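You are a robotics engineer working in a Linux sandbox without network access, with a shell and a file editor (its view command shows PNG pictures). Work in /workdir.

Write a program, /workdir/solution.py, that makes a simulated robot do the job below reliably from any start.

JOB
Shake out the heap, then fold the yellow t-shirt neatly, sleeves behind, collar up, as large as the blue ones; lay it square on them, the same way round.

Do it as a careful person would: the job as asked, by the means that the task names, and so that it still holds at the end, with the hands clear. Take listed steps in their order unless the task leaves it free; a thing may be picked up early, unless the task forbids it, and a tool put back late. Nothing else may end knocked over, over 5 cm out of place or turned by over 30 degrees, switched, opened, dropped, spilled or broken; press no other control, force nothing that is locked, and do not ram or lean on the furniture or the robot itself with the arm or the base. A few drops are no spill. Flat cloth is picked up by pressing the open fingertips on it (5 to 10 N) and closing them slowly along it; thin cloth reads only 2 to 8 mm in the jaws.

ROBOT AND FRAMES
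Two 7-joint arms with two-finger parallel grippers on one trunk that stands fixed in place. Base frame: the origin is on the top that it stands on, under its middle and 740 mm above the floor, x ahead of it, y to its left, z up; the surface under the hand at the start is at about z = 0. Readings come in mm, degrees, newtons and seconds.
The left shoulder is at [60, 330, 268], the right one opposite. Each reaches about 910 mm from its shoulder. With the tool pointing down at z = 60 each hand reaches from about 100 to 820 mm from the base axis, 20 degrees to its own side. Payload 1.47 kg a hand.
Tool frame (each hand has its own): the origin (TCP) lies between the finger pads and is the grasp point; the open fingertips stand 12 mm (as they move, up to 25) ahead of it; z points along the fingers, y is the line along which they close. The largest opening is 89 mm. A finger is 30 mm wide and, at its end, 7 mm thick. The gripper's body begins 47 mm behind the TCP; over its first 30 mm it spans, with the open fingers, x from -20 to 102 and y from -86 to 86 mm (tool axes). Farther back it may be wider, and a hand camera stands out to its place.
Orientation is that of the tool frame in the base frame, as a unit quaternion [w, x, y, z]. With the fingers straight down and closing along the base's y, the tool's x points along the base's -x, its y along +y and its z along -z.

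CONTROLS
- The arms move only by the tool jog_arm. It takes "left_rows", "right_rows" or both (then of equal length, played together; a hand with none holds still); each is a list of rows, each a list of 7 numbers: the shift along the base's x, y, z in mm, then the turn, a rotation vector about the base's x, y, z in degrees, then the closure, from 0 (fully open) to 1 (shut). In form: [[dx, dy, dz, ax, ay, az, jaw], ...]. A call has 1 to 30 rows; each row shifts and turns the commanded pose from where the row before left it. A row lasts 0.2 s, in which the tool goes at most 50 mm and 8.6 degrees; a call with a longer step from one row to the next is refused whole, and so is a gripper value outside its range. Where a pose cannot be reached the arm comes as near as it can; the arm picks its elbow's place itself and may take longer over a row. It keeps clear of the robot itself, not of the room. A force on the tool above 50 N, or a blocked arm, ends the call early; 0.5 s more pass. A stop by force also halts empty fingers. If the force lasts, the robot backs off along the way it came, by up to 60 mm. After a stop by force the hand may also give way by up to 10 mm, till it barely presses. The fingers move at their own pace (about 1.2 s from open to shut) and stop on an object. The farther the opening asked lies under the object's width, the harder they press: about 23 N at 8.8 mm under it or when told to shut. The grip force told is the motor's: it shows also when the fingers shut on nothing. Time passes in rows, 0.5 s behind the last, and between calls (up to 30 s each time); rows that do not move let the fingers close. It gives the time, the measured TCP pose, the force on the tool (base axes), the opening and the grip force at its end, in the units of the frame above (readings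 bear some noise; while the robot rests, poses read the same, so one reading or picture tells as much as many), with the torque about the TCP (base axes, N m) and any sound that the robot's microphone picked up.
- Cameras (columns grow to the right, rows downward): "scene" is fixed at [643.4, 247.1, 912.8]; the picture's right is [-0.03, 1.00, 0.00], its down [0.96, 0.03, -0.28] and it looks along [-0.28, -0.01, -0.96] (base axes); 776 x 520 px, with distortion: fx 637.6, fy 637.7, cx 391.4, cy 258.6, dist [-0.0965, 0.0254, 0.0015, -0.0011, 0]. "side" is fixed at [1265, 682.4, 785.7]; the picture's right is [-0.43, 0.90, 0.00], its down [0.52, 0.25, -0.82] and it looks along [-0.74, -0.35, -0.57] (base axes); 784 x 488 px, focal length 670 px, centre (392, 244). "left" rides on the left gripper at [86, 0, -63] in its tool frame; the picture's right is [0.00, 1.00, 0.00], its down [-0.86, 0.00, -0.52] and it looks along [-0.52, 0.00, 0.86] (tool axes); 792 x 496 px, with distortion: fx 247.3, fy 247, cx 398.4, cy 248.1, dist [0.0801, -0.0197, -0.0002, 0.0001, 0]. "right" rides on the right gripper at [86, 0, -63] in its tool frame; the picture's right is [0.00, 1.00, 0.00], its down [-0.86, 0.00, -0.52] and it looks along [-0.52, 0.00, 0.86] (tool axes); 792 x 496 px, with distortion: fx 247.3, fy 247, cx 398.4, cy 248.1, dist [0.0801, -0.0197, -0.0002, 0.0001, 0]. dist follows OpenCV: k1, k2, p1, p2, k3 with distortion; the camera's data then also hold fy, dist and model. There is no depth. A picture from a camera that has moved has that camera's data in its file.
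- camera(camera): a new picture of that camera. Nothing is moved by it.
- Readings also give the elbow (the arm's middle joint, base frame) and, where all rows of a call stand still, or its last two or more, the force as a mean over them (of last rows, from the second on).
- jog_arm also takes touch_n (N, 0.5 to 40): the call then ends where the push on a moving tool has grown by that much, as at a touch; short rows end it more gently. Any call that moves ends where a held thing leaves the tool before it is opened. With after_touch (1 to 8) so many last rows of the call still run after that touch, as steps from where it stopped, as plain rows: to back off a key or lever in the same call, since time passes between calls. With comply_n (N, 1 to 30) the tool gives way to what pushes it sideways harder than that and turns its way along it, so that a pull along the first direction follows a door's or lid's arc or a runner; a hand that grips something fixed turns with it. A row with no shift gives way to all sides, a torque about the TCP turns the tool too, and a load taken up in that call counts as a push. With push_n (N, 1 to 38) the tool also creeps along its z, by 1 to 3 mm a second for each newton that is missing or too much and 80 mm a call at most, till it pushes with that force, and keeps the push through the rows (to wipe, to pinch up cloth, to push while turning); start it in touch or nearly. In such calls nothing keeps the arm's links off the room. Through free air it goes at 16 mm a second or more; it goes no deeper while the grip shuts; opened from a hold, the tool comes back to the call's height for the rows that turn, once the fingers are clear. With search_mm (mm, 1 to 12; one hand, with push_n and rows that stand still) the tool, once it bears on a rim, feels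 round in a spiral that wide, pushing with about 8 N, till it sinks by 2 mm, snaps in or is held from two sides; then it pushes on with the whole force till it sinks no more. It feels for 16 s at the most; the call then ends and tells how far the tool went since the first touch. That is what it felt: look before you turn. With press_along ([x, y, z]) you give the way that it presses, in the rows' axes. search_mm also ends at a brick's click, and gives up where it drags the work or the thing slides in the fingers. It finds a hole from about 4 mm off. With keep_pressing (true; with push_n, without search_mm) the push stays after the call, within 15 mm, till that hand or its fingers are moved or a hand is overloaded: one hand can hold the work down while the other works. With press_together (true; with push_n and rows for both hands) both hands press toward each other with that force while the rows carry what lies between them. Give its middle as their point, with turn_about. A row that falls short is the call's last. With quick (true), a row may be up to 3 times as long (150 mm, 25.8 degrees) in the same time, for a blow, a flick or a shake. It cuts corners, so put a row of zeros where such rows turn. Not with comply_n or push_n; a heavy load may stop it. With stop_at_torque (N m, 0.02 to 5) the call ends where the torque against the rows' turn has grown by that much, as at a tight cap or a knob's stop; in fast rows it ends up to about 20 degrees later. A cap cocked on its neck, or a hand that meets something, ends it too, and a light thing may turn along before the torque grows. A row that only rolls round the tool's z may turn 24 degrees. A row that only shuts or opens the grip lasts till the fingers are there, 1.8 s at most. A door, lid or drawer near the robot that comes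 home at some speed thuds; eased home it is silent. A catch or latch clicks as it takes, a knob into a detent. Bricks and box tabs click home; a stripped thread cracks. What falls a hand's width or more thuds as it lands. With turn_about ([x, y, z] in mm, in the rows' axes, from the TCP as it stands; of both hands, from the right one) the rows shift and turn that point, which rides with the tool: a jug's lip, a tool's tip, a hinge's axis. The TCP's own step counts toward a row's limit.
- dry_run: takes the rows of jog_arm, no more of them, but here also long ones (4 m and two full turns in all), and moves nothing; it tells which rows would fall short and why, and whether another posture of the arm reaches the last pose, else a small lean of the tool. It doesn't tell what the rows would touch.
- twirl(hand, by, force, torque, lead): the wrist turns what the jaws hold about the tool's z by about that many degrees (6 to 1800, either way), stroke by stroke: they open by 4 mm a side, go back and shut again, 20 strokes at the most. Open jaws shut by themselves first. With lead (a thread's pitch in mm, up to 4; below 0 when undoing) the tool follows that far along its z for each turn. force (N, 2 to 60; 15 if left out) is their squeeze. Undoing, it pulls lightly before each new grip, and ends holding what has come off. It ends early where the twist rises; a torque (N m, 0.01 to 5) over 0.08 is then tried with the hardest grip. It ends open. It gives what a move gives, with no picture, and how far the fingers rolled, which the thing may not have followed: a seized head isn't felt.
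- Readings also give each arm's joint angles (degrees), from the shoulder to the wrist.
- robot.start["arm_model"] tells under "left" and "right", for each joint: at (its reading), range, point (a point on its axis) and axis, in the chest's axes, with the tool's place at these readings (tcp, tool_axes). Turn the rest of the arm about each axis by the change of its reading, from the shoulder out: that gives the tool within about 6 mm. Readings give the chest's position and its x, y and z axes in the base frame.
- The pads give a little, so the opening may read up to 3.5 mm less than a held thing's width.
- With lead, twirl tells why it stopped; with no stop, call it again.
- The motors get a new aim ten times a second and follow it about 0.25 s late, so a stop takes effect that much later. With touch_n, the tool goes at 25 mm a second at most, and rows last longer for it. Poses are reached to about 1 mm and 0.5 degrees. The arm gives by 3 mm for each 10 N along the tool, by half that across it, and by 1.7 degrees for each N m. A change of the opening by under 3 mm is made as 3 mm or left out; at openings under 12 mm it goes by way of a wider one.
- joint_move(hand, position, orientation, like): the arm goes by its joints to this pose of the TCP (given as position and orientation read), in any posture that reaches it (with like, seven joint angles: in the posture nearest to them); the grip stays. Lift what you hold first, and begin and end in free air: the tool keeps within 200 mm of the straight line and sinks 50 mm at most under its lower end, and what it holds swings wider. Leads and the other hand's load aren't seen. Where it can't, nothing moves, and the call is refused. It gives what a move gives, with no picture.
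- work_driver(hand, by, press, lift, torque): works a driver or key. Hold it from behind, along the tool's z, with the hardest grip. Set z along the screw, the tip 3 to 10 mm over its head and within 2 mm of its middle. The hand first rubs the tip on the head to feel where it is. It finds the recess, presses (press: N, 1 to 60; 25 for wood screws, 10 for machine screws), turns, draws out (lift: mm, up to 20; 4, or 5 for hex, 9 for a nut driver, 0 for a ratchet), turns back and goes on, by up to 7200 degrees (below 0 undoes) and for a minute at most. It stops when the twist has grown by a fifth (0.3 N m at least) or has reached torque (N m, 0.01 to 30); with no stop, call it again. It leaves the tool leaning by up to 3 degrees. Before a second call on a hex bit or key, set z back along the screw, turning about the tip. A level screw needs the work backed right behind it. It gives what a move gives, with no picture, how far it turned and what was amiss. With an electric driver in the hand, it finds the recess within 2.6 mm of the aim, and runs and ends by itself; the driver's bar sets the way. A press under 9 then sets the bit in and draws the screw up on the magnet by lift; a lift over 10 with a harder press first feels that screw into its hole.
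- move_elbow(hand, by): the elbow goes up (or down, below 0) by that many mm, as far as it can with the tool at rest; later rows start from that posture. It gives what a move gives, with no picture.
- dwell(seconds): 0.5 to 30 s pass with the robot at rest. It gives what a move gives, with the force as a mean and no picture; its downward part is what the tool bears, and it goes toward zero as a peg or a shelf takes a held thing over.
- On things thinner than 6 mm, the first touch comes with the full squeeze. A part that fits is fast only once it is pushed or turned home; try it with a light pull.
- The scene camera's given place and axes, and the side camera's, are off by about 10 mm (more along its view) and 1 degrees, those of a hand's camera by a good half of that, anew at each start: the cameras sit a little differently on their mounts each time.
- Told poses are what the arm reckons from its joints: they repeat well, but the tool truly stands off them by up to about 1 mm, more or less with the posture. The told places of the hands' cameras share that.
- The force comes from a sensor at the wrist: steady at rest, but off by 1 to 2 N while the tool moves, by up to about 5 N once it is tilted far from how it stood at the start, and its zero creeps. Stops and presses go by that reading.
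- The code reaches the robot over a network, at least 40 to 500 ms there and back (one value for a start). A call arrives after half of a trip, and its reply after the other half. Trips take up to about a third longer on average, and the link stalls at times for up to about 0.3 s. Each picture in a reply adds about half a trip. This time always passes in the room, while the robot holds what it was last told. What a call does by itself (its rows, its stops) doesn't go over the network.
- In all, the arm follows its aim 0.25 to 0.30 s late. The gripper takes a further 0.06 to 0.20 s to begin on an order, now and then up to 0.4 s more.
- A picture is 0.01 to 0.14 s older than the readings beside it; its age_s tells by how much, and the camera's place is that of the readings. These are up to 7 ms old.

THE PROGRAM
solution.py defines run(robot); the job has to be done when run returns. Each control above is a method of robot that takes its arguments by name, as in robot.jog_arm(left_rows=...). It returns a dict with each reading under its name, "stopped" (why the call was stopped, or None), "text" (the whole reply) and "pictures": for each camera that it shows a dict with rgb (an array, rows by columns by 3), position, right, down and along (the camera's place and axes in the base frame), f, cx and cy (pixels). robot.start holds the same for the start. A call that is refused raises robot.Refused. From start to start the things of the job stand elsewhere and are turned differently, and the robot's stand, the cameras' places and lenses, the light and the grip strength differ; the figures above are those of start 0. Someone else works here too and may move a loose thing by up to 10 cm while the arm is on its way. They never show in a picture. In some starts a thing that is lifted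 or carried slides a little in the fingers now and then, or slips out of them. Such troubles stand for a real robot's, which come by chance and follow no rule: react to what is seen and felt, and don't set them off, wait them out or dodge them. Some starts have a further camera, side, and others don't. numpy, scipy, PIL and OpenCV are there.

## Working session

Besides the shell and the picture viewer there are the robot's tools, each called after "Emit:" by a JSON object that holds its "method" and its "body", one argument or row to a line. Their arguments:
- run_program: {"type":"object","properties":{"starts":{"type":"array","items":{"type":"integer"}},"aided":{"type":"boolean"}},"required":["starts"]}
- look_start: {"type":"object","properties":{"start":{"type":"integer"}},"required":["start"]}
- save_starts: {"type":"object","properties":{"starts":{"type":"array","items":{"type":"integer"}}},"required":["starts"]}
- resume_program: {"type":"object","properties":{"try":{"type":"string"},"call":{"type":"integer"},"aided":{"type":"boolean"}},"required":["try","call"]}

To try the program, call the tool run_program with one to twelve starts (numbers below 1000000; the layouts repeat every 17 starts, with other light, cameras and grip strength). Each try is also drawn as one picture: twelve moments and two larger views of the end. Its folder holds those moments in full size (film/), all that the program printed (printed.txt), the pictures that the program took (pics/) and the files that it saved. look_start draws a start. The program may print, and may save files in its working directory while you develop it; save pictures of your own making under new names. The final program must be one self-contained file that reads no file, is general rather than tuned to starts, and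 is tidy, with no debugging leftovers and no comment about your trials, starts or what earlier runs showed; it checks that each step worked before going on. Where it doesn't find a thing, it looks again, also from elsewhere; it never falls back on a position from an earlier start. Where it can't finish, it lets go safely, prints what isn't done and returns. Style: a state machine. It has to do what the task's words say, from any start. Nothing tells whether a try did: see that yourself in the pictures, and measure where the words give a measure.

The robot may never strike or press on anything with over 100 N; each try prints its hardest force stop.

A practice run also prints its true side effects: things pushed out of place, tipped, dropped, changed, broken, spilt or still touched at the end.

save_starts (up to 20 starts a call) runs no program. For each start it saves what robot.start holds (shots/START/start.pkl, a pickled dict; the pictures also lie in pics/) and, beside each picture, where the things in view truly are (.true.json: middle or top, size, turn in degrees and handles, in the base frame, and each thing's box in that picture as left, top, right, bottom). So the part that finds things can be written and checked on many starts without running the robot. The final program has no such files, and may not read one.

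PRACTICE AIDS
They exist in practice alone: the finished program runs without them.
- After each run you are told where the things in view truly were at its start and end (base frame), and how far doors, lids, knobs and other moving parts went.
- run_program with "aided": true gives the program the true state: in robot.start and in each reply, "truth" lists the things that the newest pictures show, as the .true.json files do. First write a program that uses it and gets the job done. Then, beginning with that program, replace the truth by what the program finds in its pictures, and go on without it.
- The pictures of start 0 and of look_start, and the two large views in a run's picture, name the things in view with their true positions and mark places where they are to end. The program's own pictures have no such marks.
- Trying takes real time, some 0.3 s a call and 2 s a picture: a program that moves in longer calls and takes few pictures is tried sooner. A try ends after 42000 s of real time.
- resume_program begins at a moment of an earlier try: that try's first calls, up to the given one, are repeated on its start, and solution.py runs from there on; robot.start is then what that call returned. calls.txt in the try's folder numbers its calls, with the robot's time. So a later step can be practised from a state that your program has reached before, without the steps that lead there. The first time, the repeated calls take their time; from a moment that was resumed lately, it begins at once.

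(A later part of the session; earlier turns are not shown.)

```bash
cd /workdir && wc -l src/*.py && cat src/f_plans.py
```

```text
   172 src/a_geom.py
   403 src/b_arm.py
   148 src/c_body.py
   304 src/d_sight.py
   398 src/e_moves.py
   453 src/f_plans.py
   159 src/g_eyes.py
   121 src/h_holds.py
   221 src/i_job.py
   155 src/z_weights.py
  2534 total


# ---------------------------------------------------------------- planning the folds

FLAP_ROLL = 4.0         # a fold comes out this much beyond the line that the cloth is mirrored about
CREASE_ROLL = 15.0      # the length of cloth that the last fold takes up
STROKE = 28.0           # how far the fingers stroke on after letting go
# The arc of a fold: the shares of the way, of the height and of the hand's turn, and how far the fingers lean back.
FOLD_ARC = ((0.1, 0.48, 0.05, 0), (0.25, 0.9, 0.22, 5), (0.5, 1, 0.6, 14), (0.75, 0.87, 0.9, 20), (0.9, 0.43, 1, 24))


def leaning_key(place, yaw, back, base, loose, roam=(0, 0, 0, 0)):
    """A key with the fingers leaning along back. Far from the arm's foot the reach decides the lean instead."""
    forced = easy_lean(place - base)
    return Key(place, yaw, np.add(loose, (forced, forced, 0)), back * max(1 - forced / 30, 0), roam)


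def closing_keys(place, yaw, ahead, base, swing=15):
    """Set the cloth down with the fingers leaning back, stroke on ahead and leave."""
    down = leaning_key(place, yaw, -24 * ahead, base, (26, 26, swing))
    beyond = place + STROKE * ahead
    return [down, Key(beyond + 2 * UP, yaw, lean=down.lean), leaning_key(beyond + HOVER * UP, yaw, -12 * ahead, base, (35, 35, swing + 10))]


def fold_keys(grip, yaw, base, target, highest, pull):
    """Carry an edge over to the target, turning it as its mirror image turns and pulling it along the crease.
    The arc is as low as lets the cloth peel off the table without dragging."""
    way = target - grip.held
    height, crease = min(0.8 * max(norm(way[:2]) / 2, 28), highest), bearing(way) + 90
    twist, ahead = wrap(2 * (crease - bearing(grip.outward) - 90)), heading(2 * crease - bearing(grip.outward))
    arc = [leaning_key(grip.held + share * way + rise * height * UP + min(5 * share, 1) * pull, yaw + turned * twist,
                       -lean * ahead, base, (12 + lean + 0.12 * rise * height, 28, 15 + abs(twist) / 6))
           for share, rise, turned, lean in FOLD_ARC]
    return arc + closing_keys(target + pull / 2, yaw + twist, ahead, base, 15 + abs(twist) / 9)


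def side_profile(outline, frame, side):
    """Places up the shirt, and how far out its edge lies at each."""
    ups = np.arange(14, 432, 8.0)
    return ups, np.array([outline.extent(frame.at((0, up)), side * frame.side) for up in ups])


def hem_line(outline, frame, outs):
    """How far up the frame the hem lies, at these distances from the middle."""
    return 100 - np.median([outline.extent(frame.at((out, 100)), -frame.up) for out in outs])


class Folder:
    """Plans the folds from the shirt's outline."""

    def __init__(self, handler, size):
        self.handler, self.size = handler, size

    def plan(self, targets):
        """The course that takes one grip or two to their targets, or None."""
        for _, grips in self.handler.hands_for(list(targets)):
            course = self.handler.plan(grips, lambda hand, yaw: fold_keys(
                grips[hand], yaw, self.handler.bases[hand], *targets[grips[hand]]))
            if course:
                return course
        return None

    def side(self, outline, frame, side, line, second):
        """Courses that fold a side in along a line: by its hem and its sleeve, at once if both hands can reach,
        or else by where it still sticks out most."""
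        ups, outs = side_profile(outline, frame, side)
        hem = hem_line(outline, frame, side * (line - np.array([15, 30]))) + 16
        sleeve, worst = (outs - 500 * (np.abs(ups - SLEEVE_TIP[1] - 5) > 55)).argmax(), (outs - ups / 20).argmax()
        edges = [(outline.extent(frame.at((0, hem)), side * frame.side), hem, 9, 11),
                 (outs[sleeve] - 3, ups[sleeve], 11, 11 + 12 * second)]
        edges = ([edge for edge in edges if edge[0] > line + 28]
                 or [(outs[worst], ups[worst] + 6, np.clip((outs[worst] - line) / 2.2, 8, 11), 13)])
        targets = {}
        for out, up, depth, height in edges:
            grip = Grip(frame.at((side * out, up)) + 3 * UP, side * frame.side, depth)
            held = side * frame.local(grip.held)[0]
            targets[grip] = frame.at((side * min(2 * (line - FLAP_ROLL) - held, held - 10), up)) + height * UP, 100, 0 * UP
        both = self.plan(targets)
        courses = [both] if both or len(targets) == 1 else [self.plan({grip: targets[grip]}) for grip in targets]
        if not all(courses):
            raise NoWay("the arms cannot fold the side in where the shirt lies")
        return courses

    def half(self, outline, frame):
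        """The course that brings the shoulders over onto the hem, and where the folded shirt will lie."""
        (ups, right), (_, left) = (side_profile(outline, frame, side) for side in (1, -1))
        slope, offset = np.polyfit(ups[2:-3], (right - left)[2:-3] / 2, 1)
        frame = Frame(frame.at((offset, 0)), frame.angle - np.degrees(slope))
        hem = hem_line(outline, frame, (-80, -40, 0, 40, 80))
        top = 200 + np.mean([outline.extent(frame.at((side * NECK_SIDE[0], 200)), frame.up) for side in (1, -1)])
        crease = min(top - self.size[1], (hem + top) / 2) - CREASE_ROLL / 2
        targets = {}
        for side in (1, -1):
            outward = heading(frame.angle - 45 * side)
            grip = Grip(outline.tip(frame.at((side * self.size[0] / 2, top - 25)), outward) + 6 * UP, outward, 13)
            out, up = frame.local(grip.held)
            targets[grip] = frame.at((out, 2 * crease - up)) + 22 * UP, 68, 10 * side * frame.side
        course = self.plan(targets)
        if course is None:
            raise NoWay("the arms cannot fold the shirt in half where it lies")
        return course, Box(frame.at((0, crease - self.size[1] / 2 + 10)), frame.angle + 180, self.size)

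    def cost(self, frames):
        """Roughly how hard the three folds are for shirts that lie flat in these frames."""
        def paths(held, targets):
            return [frames.at([a, np.add(a, b) / 2, b]) + [[0, 0, 5], [0, 0, 60], [0, 0, 15]] for a, b in zip(held, targets)]

        def both(a, b):
            return np.minimum(self.handler.pair_cost(a, b), self.handler.pair_cost(b, a))

        cost = both(*paths([(85, 425), (-85, 425)], [(85, 20), (-85, 20)]))
        for side in (1, -1):
            pair = paths([(side * 150, 16), (side * 235, 345)], [(side * 30, 16), (side * -55, 345)])
            singly = sum(np.minimum(*(reach.path_cost(path) for reach in self.handler.reach.values())) for path in pair)
            cost = cost + np.minimum(both(*pair), singly + HANDLING)
        return cost


# ---------------------------------------------------------------- planning the way of the folded shirt to the pile

PACKET_HEIGHT = 20.0


def line_angle(left, right):
    """How far the line from the right hand to the left one is turned from that of the shoulders."""
    return wrap(bearing(left - right) - 90)


def gateway(feet, start, goal):
    """Where a way leads between the pole and one of the arms' feet, and its direction there; None if it does not."""
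    for foot in feet.values():
        across = unit(np.cross(UP, foot))
        before, after = across @ start, across @ goal
        if before * after < 0 and -10 < (start + (goal - start) * before / (before - after)) @ unit(foot) < norm(foot) + 150:
            return foot / 2, across * np.sign(after)
    return None


Move = collections.namedtuple("Move", "cost course goal lifted")     # the cost is that of all that remains


class Carrier:
    """Both hands lift the folded shirt by the corners at its collar and lay it on the pile, crease first.
    Where they cannot reach over the pile they lay it short of it, and then draw it on by the crease."""
    SHORTS = (0, 40, 80, 120, 170, 220, 280)

    def __init__(self, handler, size):
        self.handler, self.room, self.size = handler, handler.room, size
        self.gate_short = 0     # how short of the pile the last way through a gate ended

    def misfit(self, packet):
        """How far the worst edge of the folded shirt lies from the pile's."""
        corners = self.room.pile.local(packet.corners())
        return max(np.abs(corners.max(0) - self.size / 2).max(), np.abs(corners.min(0) + self.size / 2).max())

    def cost(self, packets):
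        """Roughly how hard it is to lift folded shirts that lie so, with the hands the right way round for the pile."""
        pile, costs = self.room.pile, []
        for side in (1, -1):
            left, right = (packets.at([(out, 100), (out, -50), (out, -95)]) + np.outer([10, 190, 280], UP)
                           for out in (85 * side, -85 * side))
            crossed = np.maximum(abs(line_angle(side * pile.side, 0 * UP)) - 80, 0) / 15
            costs.append(self.handler.pair_cost(left, right) + crossed ** 2)
        return np.minimum(*costs) + norm(packets.origin - pile.origin) / 400

    def edge_grip(self, edge, outward, depth):
        return Grip(edge + (self.room.ground(edge - 20 * outward) + 8) * UP, outward, depth)

    def corner_grips(self, outline, packet, end):
        """Grips across the two corners at the collar's end (1) or the crease's (-1)."""
        ways = {side: unit(side * packet.side + end * packet.up) for side in (1, -1)}
        return [self.edge_grip(outline.tip(packet.at(packet.size / 2 * (side, end)), way), way, 15) for side, way in ways.items()]

    def plan(self, outline, packet):
        """The next move toward the pile."""
        pile, moves = self.room.pile, self.draws(outline, packet)
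        for short in self.SHORTS:
            later = (HANDLING + short / 10) * (short > 0)
            if any(move.cost < later + 6 or move.lifted and move.course.strain < 5 for move in moves) or (short and self.misfit(packet) < min(short, 35) - 10):
                break
            goal = Box(pile.at((0, short)), pile.angle, packet.size)
            gate = gateway(self.handler.bases, packet.origin, goal.at((0, -120)))
            for course in self.lifts(outline, packet, goal, gate) if not gate or short >= self.gate_short else ():
                moves.append(Move(course.cost / 2 + later, course, goal, True))
                self.gate_short = min(short, 80) if gate else self.gate_short
        if not moves:
            raise NoWay("the arms cannot bring the folded shirt to the pile from there")
        return min(moves, key=lambda move: move.cost)

    def lifts(self, outline, packet, goal, gate):
        """The course, if there is one, that lifts the folded shirt to the goal."""
        handler = self.handler
        for _, grips in handler.hands_for(self.corner_grips(outline, packet, 1)):
            course = handler.plan(grips, *(functools.partial(self.lift_keys, grips, packet, goal, gate, lead)
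                                           for lead in ((1, -1) if gate else (0,))))
            if course:
                return [course]
        return []

    def lift_keys(self, grips, packet, goal, gate, lead, hand, yaw):
        """Lift till the shirt hangs, set its crease down just beyond the goal's far edge and draw it down into place.
        It passes a gate edge on, with the left hand (1) or the right one (-1) in the lead."""
        grip, base, ground = grips[hand], self.handler.bases[hand], self.room.ground
        local, line = packet.local(grip.held), line_angle(grips["left"].held, grips["right"].held)
        hang, turn = packet.size[1] / 2 + local[1], wrap(line + goal.angle - packet.angle) - line
        low, far, near = ground(packet.origin), ground(goal.at((0, -80))), ground(goal.at(local))
        top = hang + max(low, far) + 25

        def key(frame, turned, back, z, roam=(0, 0, 0, 0)):
            place = frame.at(local + [4 * np.sign(local[0]), -back]) + z * UP
            return leaning_key(place, yaw + turned, 0 * UP, base, (15 + 0.2 * z, 28 + 0.14 * z, 15 + 0.06 * z), roam)

        keys = [key(packet, 0, 0.2 * hang, 0.35 * hang + low), key(packet, 0, 0.7 * hang, 0.9 * hang + low, (20, 20, 0, 6)),
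                key(packet, 0, 0.9 * hang, top, (50, 50, 0, 15))]
        for step in (-130, 0) if gate else ():
            turned = line_angle(lead * gate[1], 0 * UP) - line
            keys.append(key(Frame(gate[0] + step * gate[1], packet.angle + turned), turned, local[1], top + 30, (90, 90, 40, 35)))
        keys += [key(goal, turn, hang + 20, top, (20, 20, 8, 6)), key(goal, turn, hang + 15, 0.92 * hang + far),
                 key(goal, turn, 0.55 * hang, 0.55 * hang + max(far, near)), key(goal, turn, 0.15 * hang, 0.18 * hang + near + 12)]
        return keys + closing_keys(goal.at(local) + (near + 16) * UP, yaw + turn, heading(bearing(grip.outward) + turn), base)

    def draws(self, outline, packet):
        """Moves that draw the shirt onto the pile by its crease. By its middle it follows like a trailer."""
        pile, moves = self.room.pile, []
        goal = Box(pile.origin, pile.angle, packet.size)
        middle = self.edge_grip(packet.origin - packet.up * outline.extent(packet.origin, -packet.up), -packet.up, 13)
        for grips in ([middle], self.corner_grips(outline, packet, -1)):
            held = np.array([grip.held for grip in grips])
            aside, ahead = packet.local(held).T - packet.local(goal.at(packet.local(held))).T
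            if (ahead < 6).any() or (np.abs(aside) > 0.5 * ahead + 4).any() or ahead.max() > 330:
                continue
            askew = np.radians(wrap(packet.angle - goal.angle)) * np.exp(-ahead[0] / 170) if len(grips) == 1 else 0
            for _, taken in self.handler.hands_for(grips):
                course = self.handler.plan(taken, functools.partial(self.draw_keys, taken, packet, goal))
                if course:
                    cost = course.cost / 4 + min((askew * packet.size[1] / 6) ** 2, HANDLING) + len(grips) - 4
                    moves.append(Move(cost, course, goal, False))
                    break
        return moves

    def draw_keys(self, grips, packet, goal, hand, yaw):
        grip, base = grips[hand], self.handler.bases[hand]
        shares = np.linspace(0, 1, 3 + int(norm(goal.origin - packet.origin) / 80))[1:]
        stages = packet.toward(goal, shares)
        places, turns = stages.at([packet.local(grip.held)])[:, 0], stages.angle - packet.angle
        places[:, 2] = np.maximum(self.room.ground(places), self.room.ground(places - 50 * stages.up)) + 16
        return ([leaning_key(place, yaw + turn, 28 * packet.up, base, (18, 26, 12)) for place, turn in zip(places[:-1], turns)]
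                + closing_keys(places[-1], yaw + turns[-1], heading(bearing(grip.outward) + turns[-1]), base))


# ---------------------------------------------------------------- planning where and how the shirt is laid out

SLACK, DIAGONAL = 20.0, 40.0    # the hands are so much wider apart than the cloth lies; they hold its corners at this slant


class Hold:
    """A way to hold the shirt up: how near it brings it to lying flat, how far apart the hands are at most,
    how far and how wide the cloth hangs, where on the laid cloth it is likely to be taken next,
    and how far it is drawn along in laying it down."""

    def __init__(self, worth, span, hang, width, next_grips, trail=None):
        self.worth, self.span, self.hang, self.width, self.next_grips = worth, span, hang, width, next_grips
        self.trail = trail or hang + 70


# By the parts in the hands: hem corners (H), sleeve tips (S), shoulders (A).
HOLDS = {"HH": Hold(1.0, 315, 450, 340, [(150, 15), (-150, 15)]),
         "AA": Hold(0.62, 300, 410, 400, [(150, 400), (-150, 400)]),
         "SS": Hold(0.55, 460, 380, 400, [(120, 370), (-120, 370)]),
         "AS": Hold(0.55, 380, 400, 400, [(140, 390), (-140, 390)]),
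         "HS": Hold(0.5, 460, 380, 440, [(170, 60), (100, 340)]),
         "AH": Hold(0.42, 450, 380, 440, [(170, 60), (100, 340)])}
ONE_HAND = Hold(0.25, 0, 520, 220, [(0, 40), (0, 480)])
# Only the hem is laid out, wherever there is room, for the hands to swap its corners.
SWAP = Hold(0.93, 315, 450, 340, HOLDS["HH"].next_grips, trail=210)


class Laying:
    """A way to lay out the hanging cloth by drawing it along: the spot, the side of it (1, -1) at which
    the left hand ends, and the share of the cloth's length that it is lifted by. May stand for many spots."""
    SHARES = np.array([1, 0.7, 0.35, 0.08, 0])

    def __init__(self, room, hold, spot, side, lift):
        self.room, self.hold, self.spot, self.side, self.lift = room, hold, spot, side, lift

    def end(self, hand):
        return self.side if hand == "left" else -self.side

    def footprint(self):
        """Points on which the cloth should come to lie."""
        hold = self.hold
        return self.spot.at(ring(0 * UP, 0.6)[:, :2] * (hold.width + 100 * (hold.span > 0), hold.trail) + (0, hold.trail / 2 - 30))

    def path(self, hand, span):
        """A hand's places from the top down."""
        outs = self.end(hand) * (span + SLACK * (self.SHARES > 0)) / 2 * (span > 0)
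        places = self.spot.at(np.c_[outs, 15 + np.minimum(self.SHARES * (self.hold.hang + 70), self.hold.trail)])
        heights = np.maximum(self.SHARES * self.lift * self.hold.hang, self.room.ground(places)) + 8 + 4 * (self.SHARES > 0)
        return places + heights[..., None] * UP

    def keys(self, bases, grips, span, hand, yaw):
        """Rise in three keys, move apart, come down the path, stroke on and leave.
        The jaws turn square to the hanging cloth, and then to the slant at which a corner is laid down."""
        grip, base, path = grips[hand], bases[hand], self.path(hand, span)
        middle, top = np.mean([grip.held for grip in grips.values()], 0), self.path(hand, 0)[0]
        if len(grips) == 2:
            line = line_angle(grips["left"].held, grips["right"].held)
            turn, slant = line_angle(self.side * self.spot.side, 0 * UP) - line, DIAGONAL * self.end(hand)
            square = turn + wrap(2 * (line - yaw - 90)) / 2
        else:
            turn, slant = wrap(bearing(path[-1] - base) - bearing(grip.held - base)), 0
            square = turn + wrap(2 * (self.spot.angle - yaw - 90 - turn)) / 2
        out = unit(grip.held - middle) * np.clip(norm(grip.held - middle) - 4, 0, span / 2)
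        gate, swing = gateway(bases, middle, top), 0 if self.hold in (HOLDS["HH"], SWAP) else 35
        centres = middle + np.outer([0.1, 0.55, 1], top - middle)
        if gate:
            centres[:2] = middle, gate[0]
        keys = [Key(at_height(centre + spin(np.radians(share * turn) * UP) @ out, height * top[2]), yaw + share * square,
                    (85 * height, 40 * height + 35, 45 + swing), roam=roam)
                for centre, share, height, roam in zip(centres, (0.1, 0.55, 1), (0.3, 0.8, 1),
                                                       ((30, 30, 30, 10), (110, 110, 60, 35), (25, 25, 10, 15)))]
        keys.append(Key(path[0], yaw + square))
        keys += [Key(place, yaw + square + (1 - share) * slant, (roll, pitch + easy_lean(path[-1] - base) / 2, 20 + 35 * share + swing))
                 for place, share, roll, pitch in zip(path[1:], self.SHARES[1:], (75, 55, 35), (60, 55, 40))]
        return keys + closing_keys(path[-1], yaw + square + slant, heading(self.spot.angle + 180 + slant), base, 15 + swing)


TRUNK = pattern({1: 115, -1: 115})      # the part of the shirt that stays where it is when the sides are folded in


class Spots:
    """Places all over the table for laying the shirt out. The grips end near a spot's origin, the cloth trails up."""

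    def __init__(self, handler, folder, carrier):
        self.handler, self.folder, self.carrier, room, size = handler, folder, carrier, handler.room, carrier.size
        u, v, angle = np.meshgrid(np.arange(room.end - TABLE_LENGTH, room.end, 30.0),
                                  np.arange(room.wall - TABLE_DEPTH, room.wall, 30.0), np.arange(0, 360, 12.0))
        frames = Frame(u.reshape(-1, 1) * room.axes[0] + v.reshape(-1, 1) * room.axes[1], angle.ravel())
        usable = handler.free(frames.at([(0, 20), (0, 150), (0, 260)]), 0, 500).min(1) > 30
        self.frames = frames = frames[usable]
        outline = pattern()[::3]
        beyond = np.maximum(np.abs(outline[:, 0]) - 135, 0)
        gaps = handler.free(frames.at(outline), 0.7 * beyond, beyond)
        cramped = (np.maximum(25 - gaps, 0) / 14) ** 2 + (np.maximum(25 - handler.free(frames.at(outline)), 0) / 50) ** 2
        roomy = (cramped.max(1) < 40) & (handler.free(frames.at(TRUNK[::3])).min(1) > 0)
        frames = frames[roomy]
        folded = Box(frames.at((0, size[1] / 2 - 10)), frames.angle + 180, size)
        costs = np.full(u.size, 80.0)
        costs[np.flatnonzero(usable)[roomy]] = np.minimum(cramped.max(1)[roomy] + folder.cost(frames) + carrier.cost(folded), 80)
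        nearby = ndi.uniform_filter(costs.reshape(u.shape), 3, mode=["nearest", "nearest", "wrap"])
        self.folding = (0.6 * costs + 0.4 * nearby.ravel())[usable]   # how hard the rest of the job is from each spot
        self.holding = {hold: self.holding_after(hold) for hold in (*HOLDS.values(), ONE_HAND)}
        self.home, self.again = self.frames[self.folding.argmin()], {}
        self.weigh(0)
        proven = np.zeros(len(self.folding))
        for _ in range(12):
            spot = self.home
            if proven[self.nearness(spot).argmax()] > 0.5:
                break
            with contextlib.suppress(NoWay):
                self.rehearse(spot)
                proven += self.nearness(spot)

    def holding_after(self, hold):
        """How hard it is to take the cloth next, after this hold: with the left hand at the first grip, and at the second."""
        places = self.frames.at(hold.next_grips) + 8 * UP
        shaky = (np.maximum(45 - self.handler.footing(places), 0) ** 2).sum(1) / (40 if hold is HOLDS["HH"] else 200)
        return np.minimum([self.handler.pair_cost(places[:, [k]], places[:, [1 - k]]) + shaky for k in (0, 1)], 60)

    def nearness(self, frame, reach=60.0):
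        apart = norm(self.frames.origin - frame.origin) ** 2 + (4 * wrap(self.frames.angle - frame.angle)) ** 2
        return np.exp(-apart / reach ** 2)

    def rehearse(self, frame):
        """Plan the folds and the way to the pile in full for a shirt that lies flat in this frame.
        The spots round it count as easier or harder from then on."""
        folds, courses, line = {}, [], self.carrier.size[0] / 2
        try:
            if self.handler.free(frame.at(TRUNK)).min() < -12:
                raise NoWay("the shirt does not lie on the bare table")
            for side in (1, -1):
                courses += self.folder.side(drawn(frame.at(pattern(folds))), frame, side, line, bool(folds))
                folds[side] = line
            course, packet = self.folder.half(drawn(frame.at(pattern(folds))), frame)
            courses.append(course)
            while self.carrier.misfit(packet) > 10:
                if len(courses) > 8:
                    raise NoWay("the way to the pile is too long from there")
                move = self.carrier.plan(drawn(packet.corners()), packet)
                courses, packet = courses + [move.course], move.goal
        except NoWay:
            self.weigh(25 * self.nearness(frame, 80))
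            raise
        self.weigh((sum(max(course.strain - 3, 0) + 4 for course in courses) - 26) * self.nearness(frame))

    def weigh(self, extra):
        """Add to the cost of folding at each spot. Then reckon the best spot anew, and the cost of going on from each
        by another laying. The side at which the left hand must end for the back to come up stays the same
        from one laying to the next, unless the hem is laid so that the hands can swap corners."""
        hem, hands = HOLDS["HH"], dict.fromkeys(HANDS)
        self.folding = self.folding + extra
        last = {side: self.layings(hands, hem, {side: self.folding})[0] for side in (1, -1)}
        least, best = min(last.values(), key=lambda option: option[0])
        self.folding, self.home, left = self.folding - least, best.spot, {side: last[side][0] - least for side in last}

        def again():
            return {face: HANDLING + np.minimum(self.holding[hem][0] + left[face], self.holding[hem][1] + left[-face]) for face in (1, -1)}

        worse = -best.side
        swapping = {side: again()[side * worse] for side in (1, -1)}
        left[worse] = min(left[worse], *(self.layings(hands, hold, swapping)[0][0] for hold in (hem, SWAP)))
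        self.again = again()

    def liking(self, hold, sureness, keeping_side):
        """How much is left to do after a laying from this hold, at each spot, by the side at which the left hand ends."""
        holding = self.holding[HOLDS["HH"] if hold is SWAP else hold]
        if hold not in (HOLDS["HH"], SWAP):
            astray = norm(self.frames.at((0, 240)) - self.home.at((0, 240)))
            return dict.fromkeys((1, -1), 0.7 * holding.min(0) + 0.1 * holding.max(0) + astray / 50)
        flat = 0 if hold is SWAP else 0.7 if sureness == 1 else 0.25
        after = {1: flat * np.minimum(self.folding, self.again[1]) + (1 - flat) * self.again[1], -1: self.again[-1]}
        return {side: sureness * ((after[side * keeping_side] if keeping_side else (after[1] + after[-1]) / 2) - HANDLING)
                + (1 - sureness) * holding.min(0) for side in (1, -1)}

    def layings(self, grips, hold, liking):
        """A few different layings, the best first, with their costs.
        Liking gives more cost for each spot, by the side of it at which the left hand ends."""
        handler, frames, hands = self.handler, self.frames, list(grips)
        footprint = np.stack(np.meshgrid(np.linspace(-0.5, 0.5, 4) * hold.width, np.linspace(0, max(hold.trail - 50, 330), 5)), -1)
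        gaps = handler.free(frames.at(footprint.reshape(-1, 2)), 18, 500 if hold is SWAP else 25)
        cramped = (np.maximum(30 - gaps, 0) ** 2).mean(1) / 60
        starts = frames.at([(-hold.span / 2, hold.trail + 15), (hold.span / 2, hold.trail + 15)])
        cramped += (np.maximum(60 - handler.room.from_walls(starts), 0) ** 2).sum(1) / 300
        direct = all(grip and not gateway(handler.bases, grip.held, self.home.at((0, 240))) for grip in grips.values())
        options = []
        for side in list(liking)[:len(hands)]:
            base = cramped + liking[side]
            near = np.argsort(base)[:2500]
            for lift, low in ((1, 0), (0.87, 3.5), (0.74, 14)):
                paths = {hand: Laying(handler.room, hold, frames[near], side, lift).path(hand, hold.span)[:, [0, 1, 2, 4]] for hand in hands}
                for hand, path in paths.items() if direct else ():
                    rise = grips[hand].held + np.array([[0.1, 0.1, 0.3], [0.55, 0.55, 0.8]]) * (path[:, :1] - grips[hand].held)
                    paths[hand] = np.concatenate([rise, path], 1)
                hard = handler.pair_cost(paths["left"], paths["right"]) if len(hands) == 2 else handler.reach[hands[0]].path_cost(paths[hands[0]])
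                cost = base[near] + low + hard + 60 * (hard > 36)
                options += [(cost[i], Laying(handler.room, hold, frames[near[i]], side, lift)) for i in np.argsort(cost)[:80]]
        chosen, tried = [], []
        for cost, laying in sorted(options, key=lambda option: option[0]):
            path = laying.path(hands[0], hold.span)
            if len(chosen) < 5 and all(norm(path - earlier).max() > 70 for earlier in tried):
                tried.append(path)
                chosen.append((cost, laying))
        return chosen
```

```bash
cd /workdir && cat src/i_job.py
```

```text
# ---------------------------------------------------------------- the job

MOST_HANDLINGS, MOST_STEPS = 40, 150
ON_PILE = 16.0          # how far an edge of the folded shirt may end from the pile's
ALL_LAYERS = 2.2        # the least that the jaws read on both layers of an edge


class State(Enum):
    FIND_PILE = "finding the pile of blue shirts"
    INSPECT = "seeing how the yellow shirt lies"
    SHAKE_OUT = "shaking the shirt out"
    FOLD_SIDE = "folding a side in"
    CHECK_SIDES = "checking the folded sides"
    FOLD_HALF = "folding the shirt in half"
    CHECK_PACKET = "checking the folded shirt"
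    CARRY = "bringing the folded shirt onto the pile"
    DONE = "done"


# Where the job goes on after a trouble; a state that is not named here is tried again.
AFTER_TROUBLE = {State.SHAKE_OUT: State.INSPECT, State.FOLD_SIDE: State.CHECK_SIDES,
                 State.FOLD_HALF: State.CHECK_SIDES, State.CARRY: State.CHECK_PACKET}


class Job:
    """The state machine. Each state's method gives the next state; each handling is followed by a look."""

    def __init__(self, robot):
        self.body = Body(robot)
        views = [View(picture) for camera, picture in robot.start["pictures"].items() if camera != "side"]
        self.room = find_room(views, [arm.base for arm in self.body.arms.values()])
        self.handler = Handler(self.body, self.room)
        self.eyes, self.shaker = Eyes(self.handler), Shaker(self.handler)
        self.handlings, self.just_missed = 0, False
        self.size = self.planned_for = self.folder = self.carrier = self.spots = None
        self.expected = self.outline = self.views = self.spread = None      # where the shirt should be; what was seen
        self.frame = self.folds = self.side = self.tries = None             # folds and tries are kept for each side
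        self.packet, self.moves = None, 0

    def run(self):
        state = State.FIND_PILE
        try:
            for _ in range(MOST_STEPS):
                print(state.value)
                if state is State.DONE:
                    return
                state = self.step(state)
            raise Unfinished("too many steps have failed")
        except Unfinished as reason:
            self.let_go_safely()
            print(f"Not done: the yellow shirt does not lie folded on the pile. Stopped while {state.value}: {reason}.")

    def step(self, state):
        try:
            return getattr(self, state.name.lower())()
        except NoWay as trouble:
            return State.INSPECT if state is State.SHAKE_OUT else self.start_over(trouble)
        except (Trouble, self.body.robot.Refused, ValueError, IndexError) as trouble:
            self.report(trouble)
            self.let_go_safely()
            return AFTER_TROUBLE.get(state, state)

    # ---- what the states share

    def report(self, trouble):
        print(f"  {trouble}")

    def let_go_safely(self):
        for _ in range(3):
            with contextlib.suppress(Trouble, self.body.robot.Refused):
                return self.handler.let_go_anywhere()

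    def start_over(self, reason):
        self.report(reason)
        if self.folds is not None:
            self.spread, self.folds, self.shaker.hem = Spread(self.outline, 0), None, None
        return State.SHAKE_OUT

    def plan_ahead(self):
        """Work out the spots for folding, anew if the pile has moved."""
        if self.planned_for is None or norm(self.planned_for.corners() - self.room.pile.corners()).max() > 25:
            self.planned_for = self.room.pile
            self.spots = Spots(self.handler, self.folder, self.carrier)

    def see(self, height, views=None):
        self.outline, self.views = self.eyes.shirt(self.expected, height, views)
        self.expected = self.outline.points

    def take(self, course, height, keys, least=ALL_LAYERS):
        """Go to the course's grips, correct so many of its keys by a look from there, and pinch the cloth."""
        if self.handlings >= MOST_HANDLINGS:
            raise Unfinished(f"the shirt has been handled {MOST_HANDLINGS} times")
        self.handler.approach(course)
        for hand, grip in course.grips.items():
            course.places[hand][:keys] += self.eyes.aim(hand, grip, self.outline, height)
        self.handlings += 1
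        self.handler.pinch(course)
        held = self.handler.holding() if self.just_missed else self.handler.holding(least)
        empty = [grip.middle for hand, grip in course.grips.items() if hand not in held]
        self.just_missed, self.shaker.missed = bool(empty), self.shaker.missed + empty if empty else []
        if empty:
            raise Trouble("the jaws have not caught the cloth")

    def lay_down(self, course, speed, homeward=False):
        self.handler.carry(course, range(2, course.count - 2), speed, homeward)
        self.handler.let_go(course)

    # ---- the states

    def find_pile(self):
        self.expected = self.eyes.search(yellowness, 5000, "the yellow shirt")
        self.eyes.find_pile()
        self.size = self.room.pile.size + ROUNDING
        self.folder, self.carrier = Folder(self.handler, self.size), Carrier(self.handler, self.size)
        return State.INSPECT

    def inspect(self):
        self.folds = None
        self.see(4)
        self.spread = spread = Spread(self.outline, 1 + 0.04 * len(self.shaker.used))
        if spread.open:
            spread.face = self.eyes.face(spread.frame)
        ready = self.shaker.used and spread.flat and spread.face > 0
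        if ready or (self.shaker.used and self.room.pile.outside(self.outline.rim).min() < 110):
            self.eyes.follow_pile()
        self.plan_ahead()
        if not ready:
            return State.SHAKE_OUT
        self.spots.rehearse(spread.frame)
        self.frame, self.folds, self.tries, self.moves = spread.frame, {}, {1: 0, -1: 0}, 0
        return self.next_fold()

    def shake_out(self):
        choice, laying, course = self.shaker.plan(self.outline, self.spread, self.spots)
        self.take(course, 4, 2 * self.spread.open, 1.0)
        self.shaker.note(choice, laying, course.grips, self.spread.area)
        self.expected = laying.footprint()
        self.handler.carry(course, [1.18, 2, 3, 4], [130, 300, 420, 420])
        self.handler.check_course(course, 4)
        stages = {6: 300, 7: 300, 8: 300, 9: 300}.items()
        if not choice.straight or not self.spread.open:
            if len(course.hands) == 2:
                self.handler.stretch(course, 5)
            stages = [(5, 240), *[(5.45, 600), (5, 600)] * 2, *stages]
        self.handler.carry(course, *zip(*stages))
        self.handler.let_go(course)
        return State.INSPECT

    def next_fold(self):
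        """Choose the next fold from the outline: a side that sticks out, else the one in half."""
        for side in [*self.folds, *(side for side in (1, -1) if side not in self.folds)]:
            outs = side_profile(self.outline, self.frame, side)[1]
            line = self.folds.get(side, self.size[0] - self.folds.get(-side, self.size[0] / 2))
            edge = min(np.percentile(outs, 45), line + 20)
            if side in self.folds and np.sort(outs[3:-3])[2] < line - 32:
                return self.start_over("a side is folded in too far")
            if (outs < edge + 16).all():
                self.folds[side] = edge
                continue
            if self.tries[side] >= 5:
                return self.start_over("a side does not stay folded")
            self.side, self.folds[side] = side, line
            return State.FOLD_SIDE
        right, left = self.folds[1], self.folds[-1]
        if abs(right + left - self.size[0]) > 20 or abs(right - left) > 46:
            return self.start_over("the sides are not folded evenly to the pile's width")
        return State.FOLD_HALF

    def fold_side(self):
        courses = self.folder.side(self.outline, self.frame, self.side, self.folds[self.side], len(self.folds) == 2)
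        course = courses[self.tries[self.side] % len(courses)]
        self.take(course, 5, course.count)
        self.tries[self.side] += 1
        self.expected = self.frame.at(pattern(self.folds))
        self.lay_down(course, 200)
        return State.CHECK_SIDES

    def check_sides(self):
        self.see(6)
        moved = Frame(self.outline.centre - 0.52 * LENGTH * self.frame.up, self.frame.angle)
        points = pattern(self.folds)
        points = points[(points[:, 0] * self.side < 70) & (np.abs(points[:, 0]) < HEM[0] + 5)]
        self.frame = frame = fit_pattern(self.outline, points, [self.frame, moved])
        ends = frame.at([(out, up) for out in (-54, 0, 54) for up in (0, NAPE[1] + abs(out) / 5)])
        if np.abs(self.outline.inside(ends)).max() > 30:
            return State.INSPECT
        return self.next_fold()

    def fold_half(self):
        course, self.packet = self.folder.half(self.outline, self.frame)
        self.take(course, 8, course.count)
        self.expected = ring(self.packet.origin, 190)
        self.lay_down(course, 240)
        return State.CHECK_PACKET

    def check_packet(self):
        views = self.eyes.follow_pile()
        self.see(PACKET_HEIGHT, views if norm(self.packet.origin - self.room.pile.origin) < 90 else None)
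        self.packet = self.outline.box().facing(self.packet.angle)
        height = self.room.ground(self.packet.origin) + PACKET_HEIGHT
        flaws = packet_flaws(self.outline, self.views, self.packet, self.size, height)
        if max(flaws.values()) > 1 + 0.01 * self.handlings:
            self.plan_ahead()
            return self.start_over(f"the folded shirt is not neat: {max(flaws, key=flaws.get)}")
        if self.carrier.misfit(self.packet) < ON_PILE + 1.5 * min(self.moves, 5):
            return State.DONE
        return State.CARRY if self.moves < 7 else self.start_over("the folded shirt does not come to lie on the pile")

    def carry(self):
        move = self.carrier.plan(self.outline, self.packet)
        self.take(move.course, PACKET_HEIGHT, 3)
        self.moves += 1
        self.lay_down(move.course, 260 if move.lifted else 150, homeward=move.lifted)
        self.packet, self.expected = move.goal, ring(move.goal.origin, 190)
        return State.CHECK_PACKET


def run(robot):
    Job(robot).run()
```

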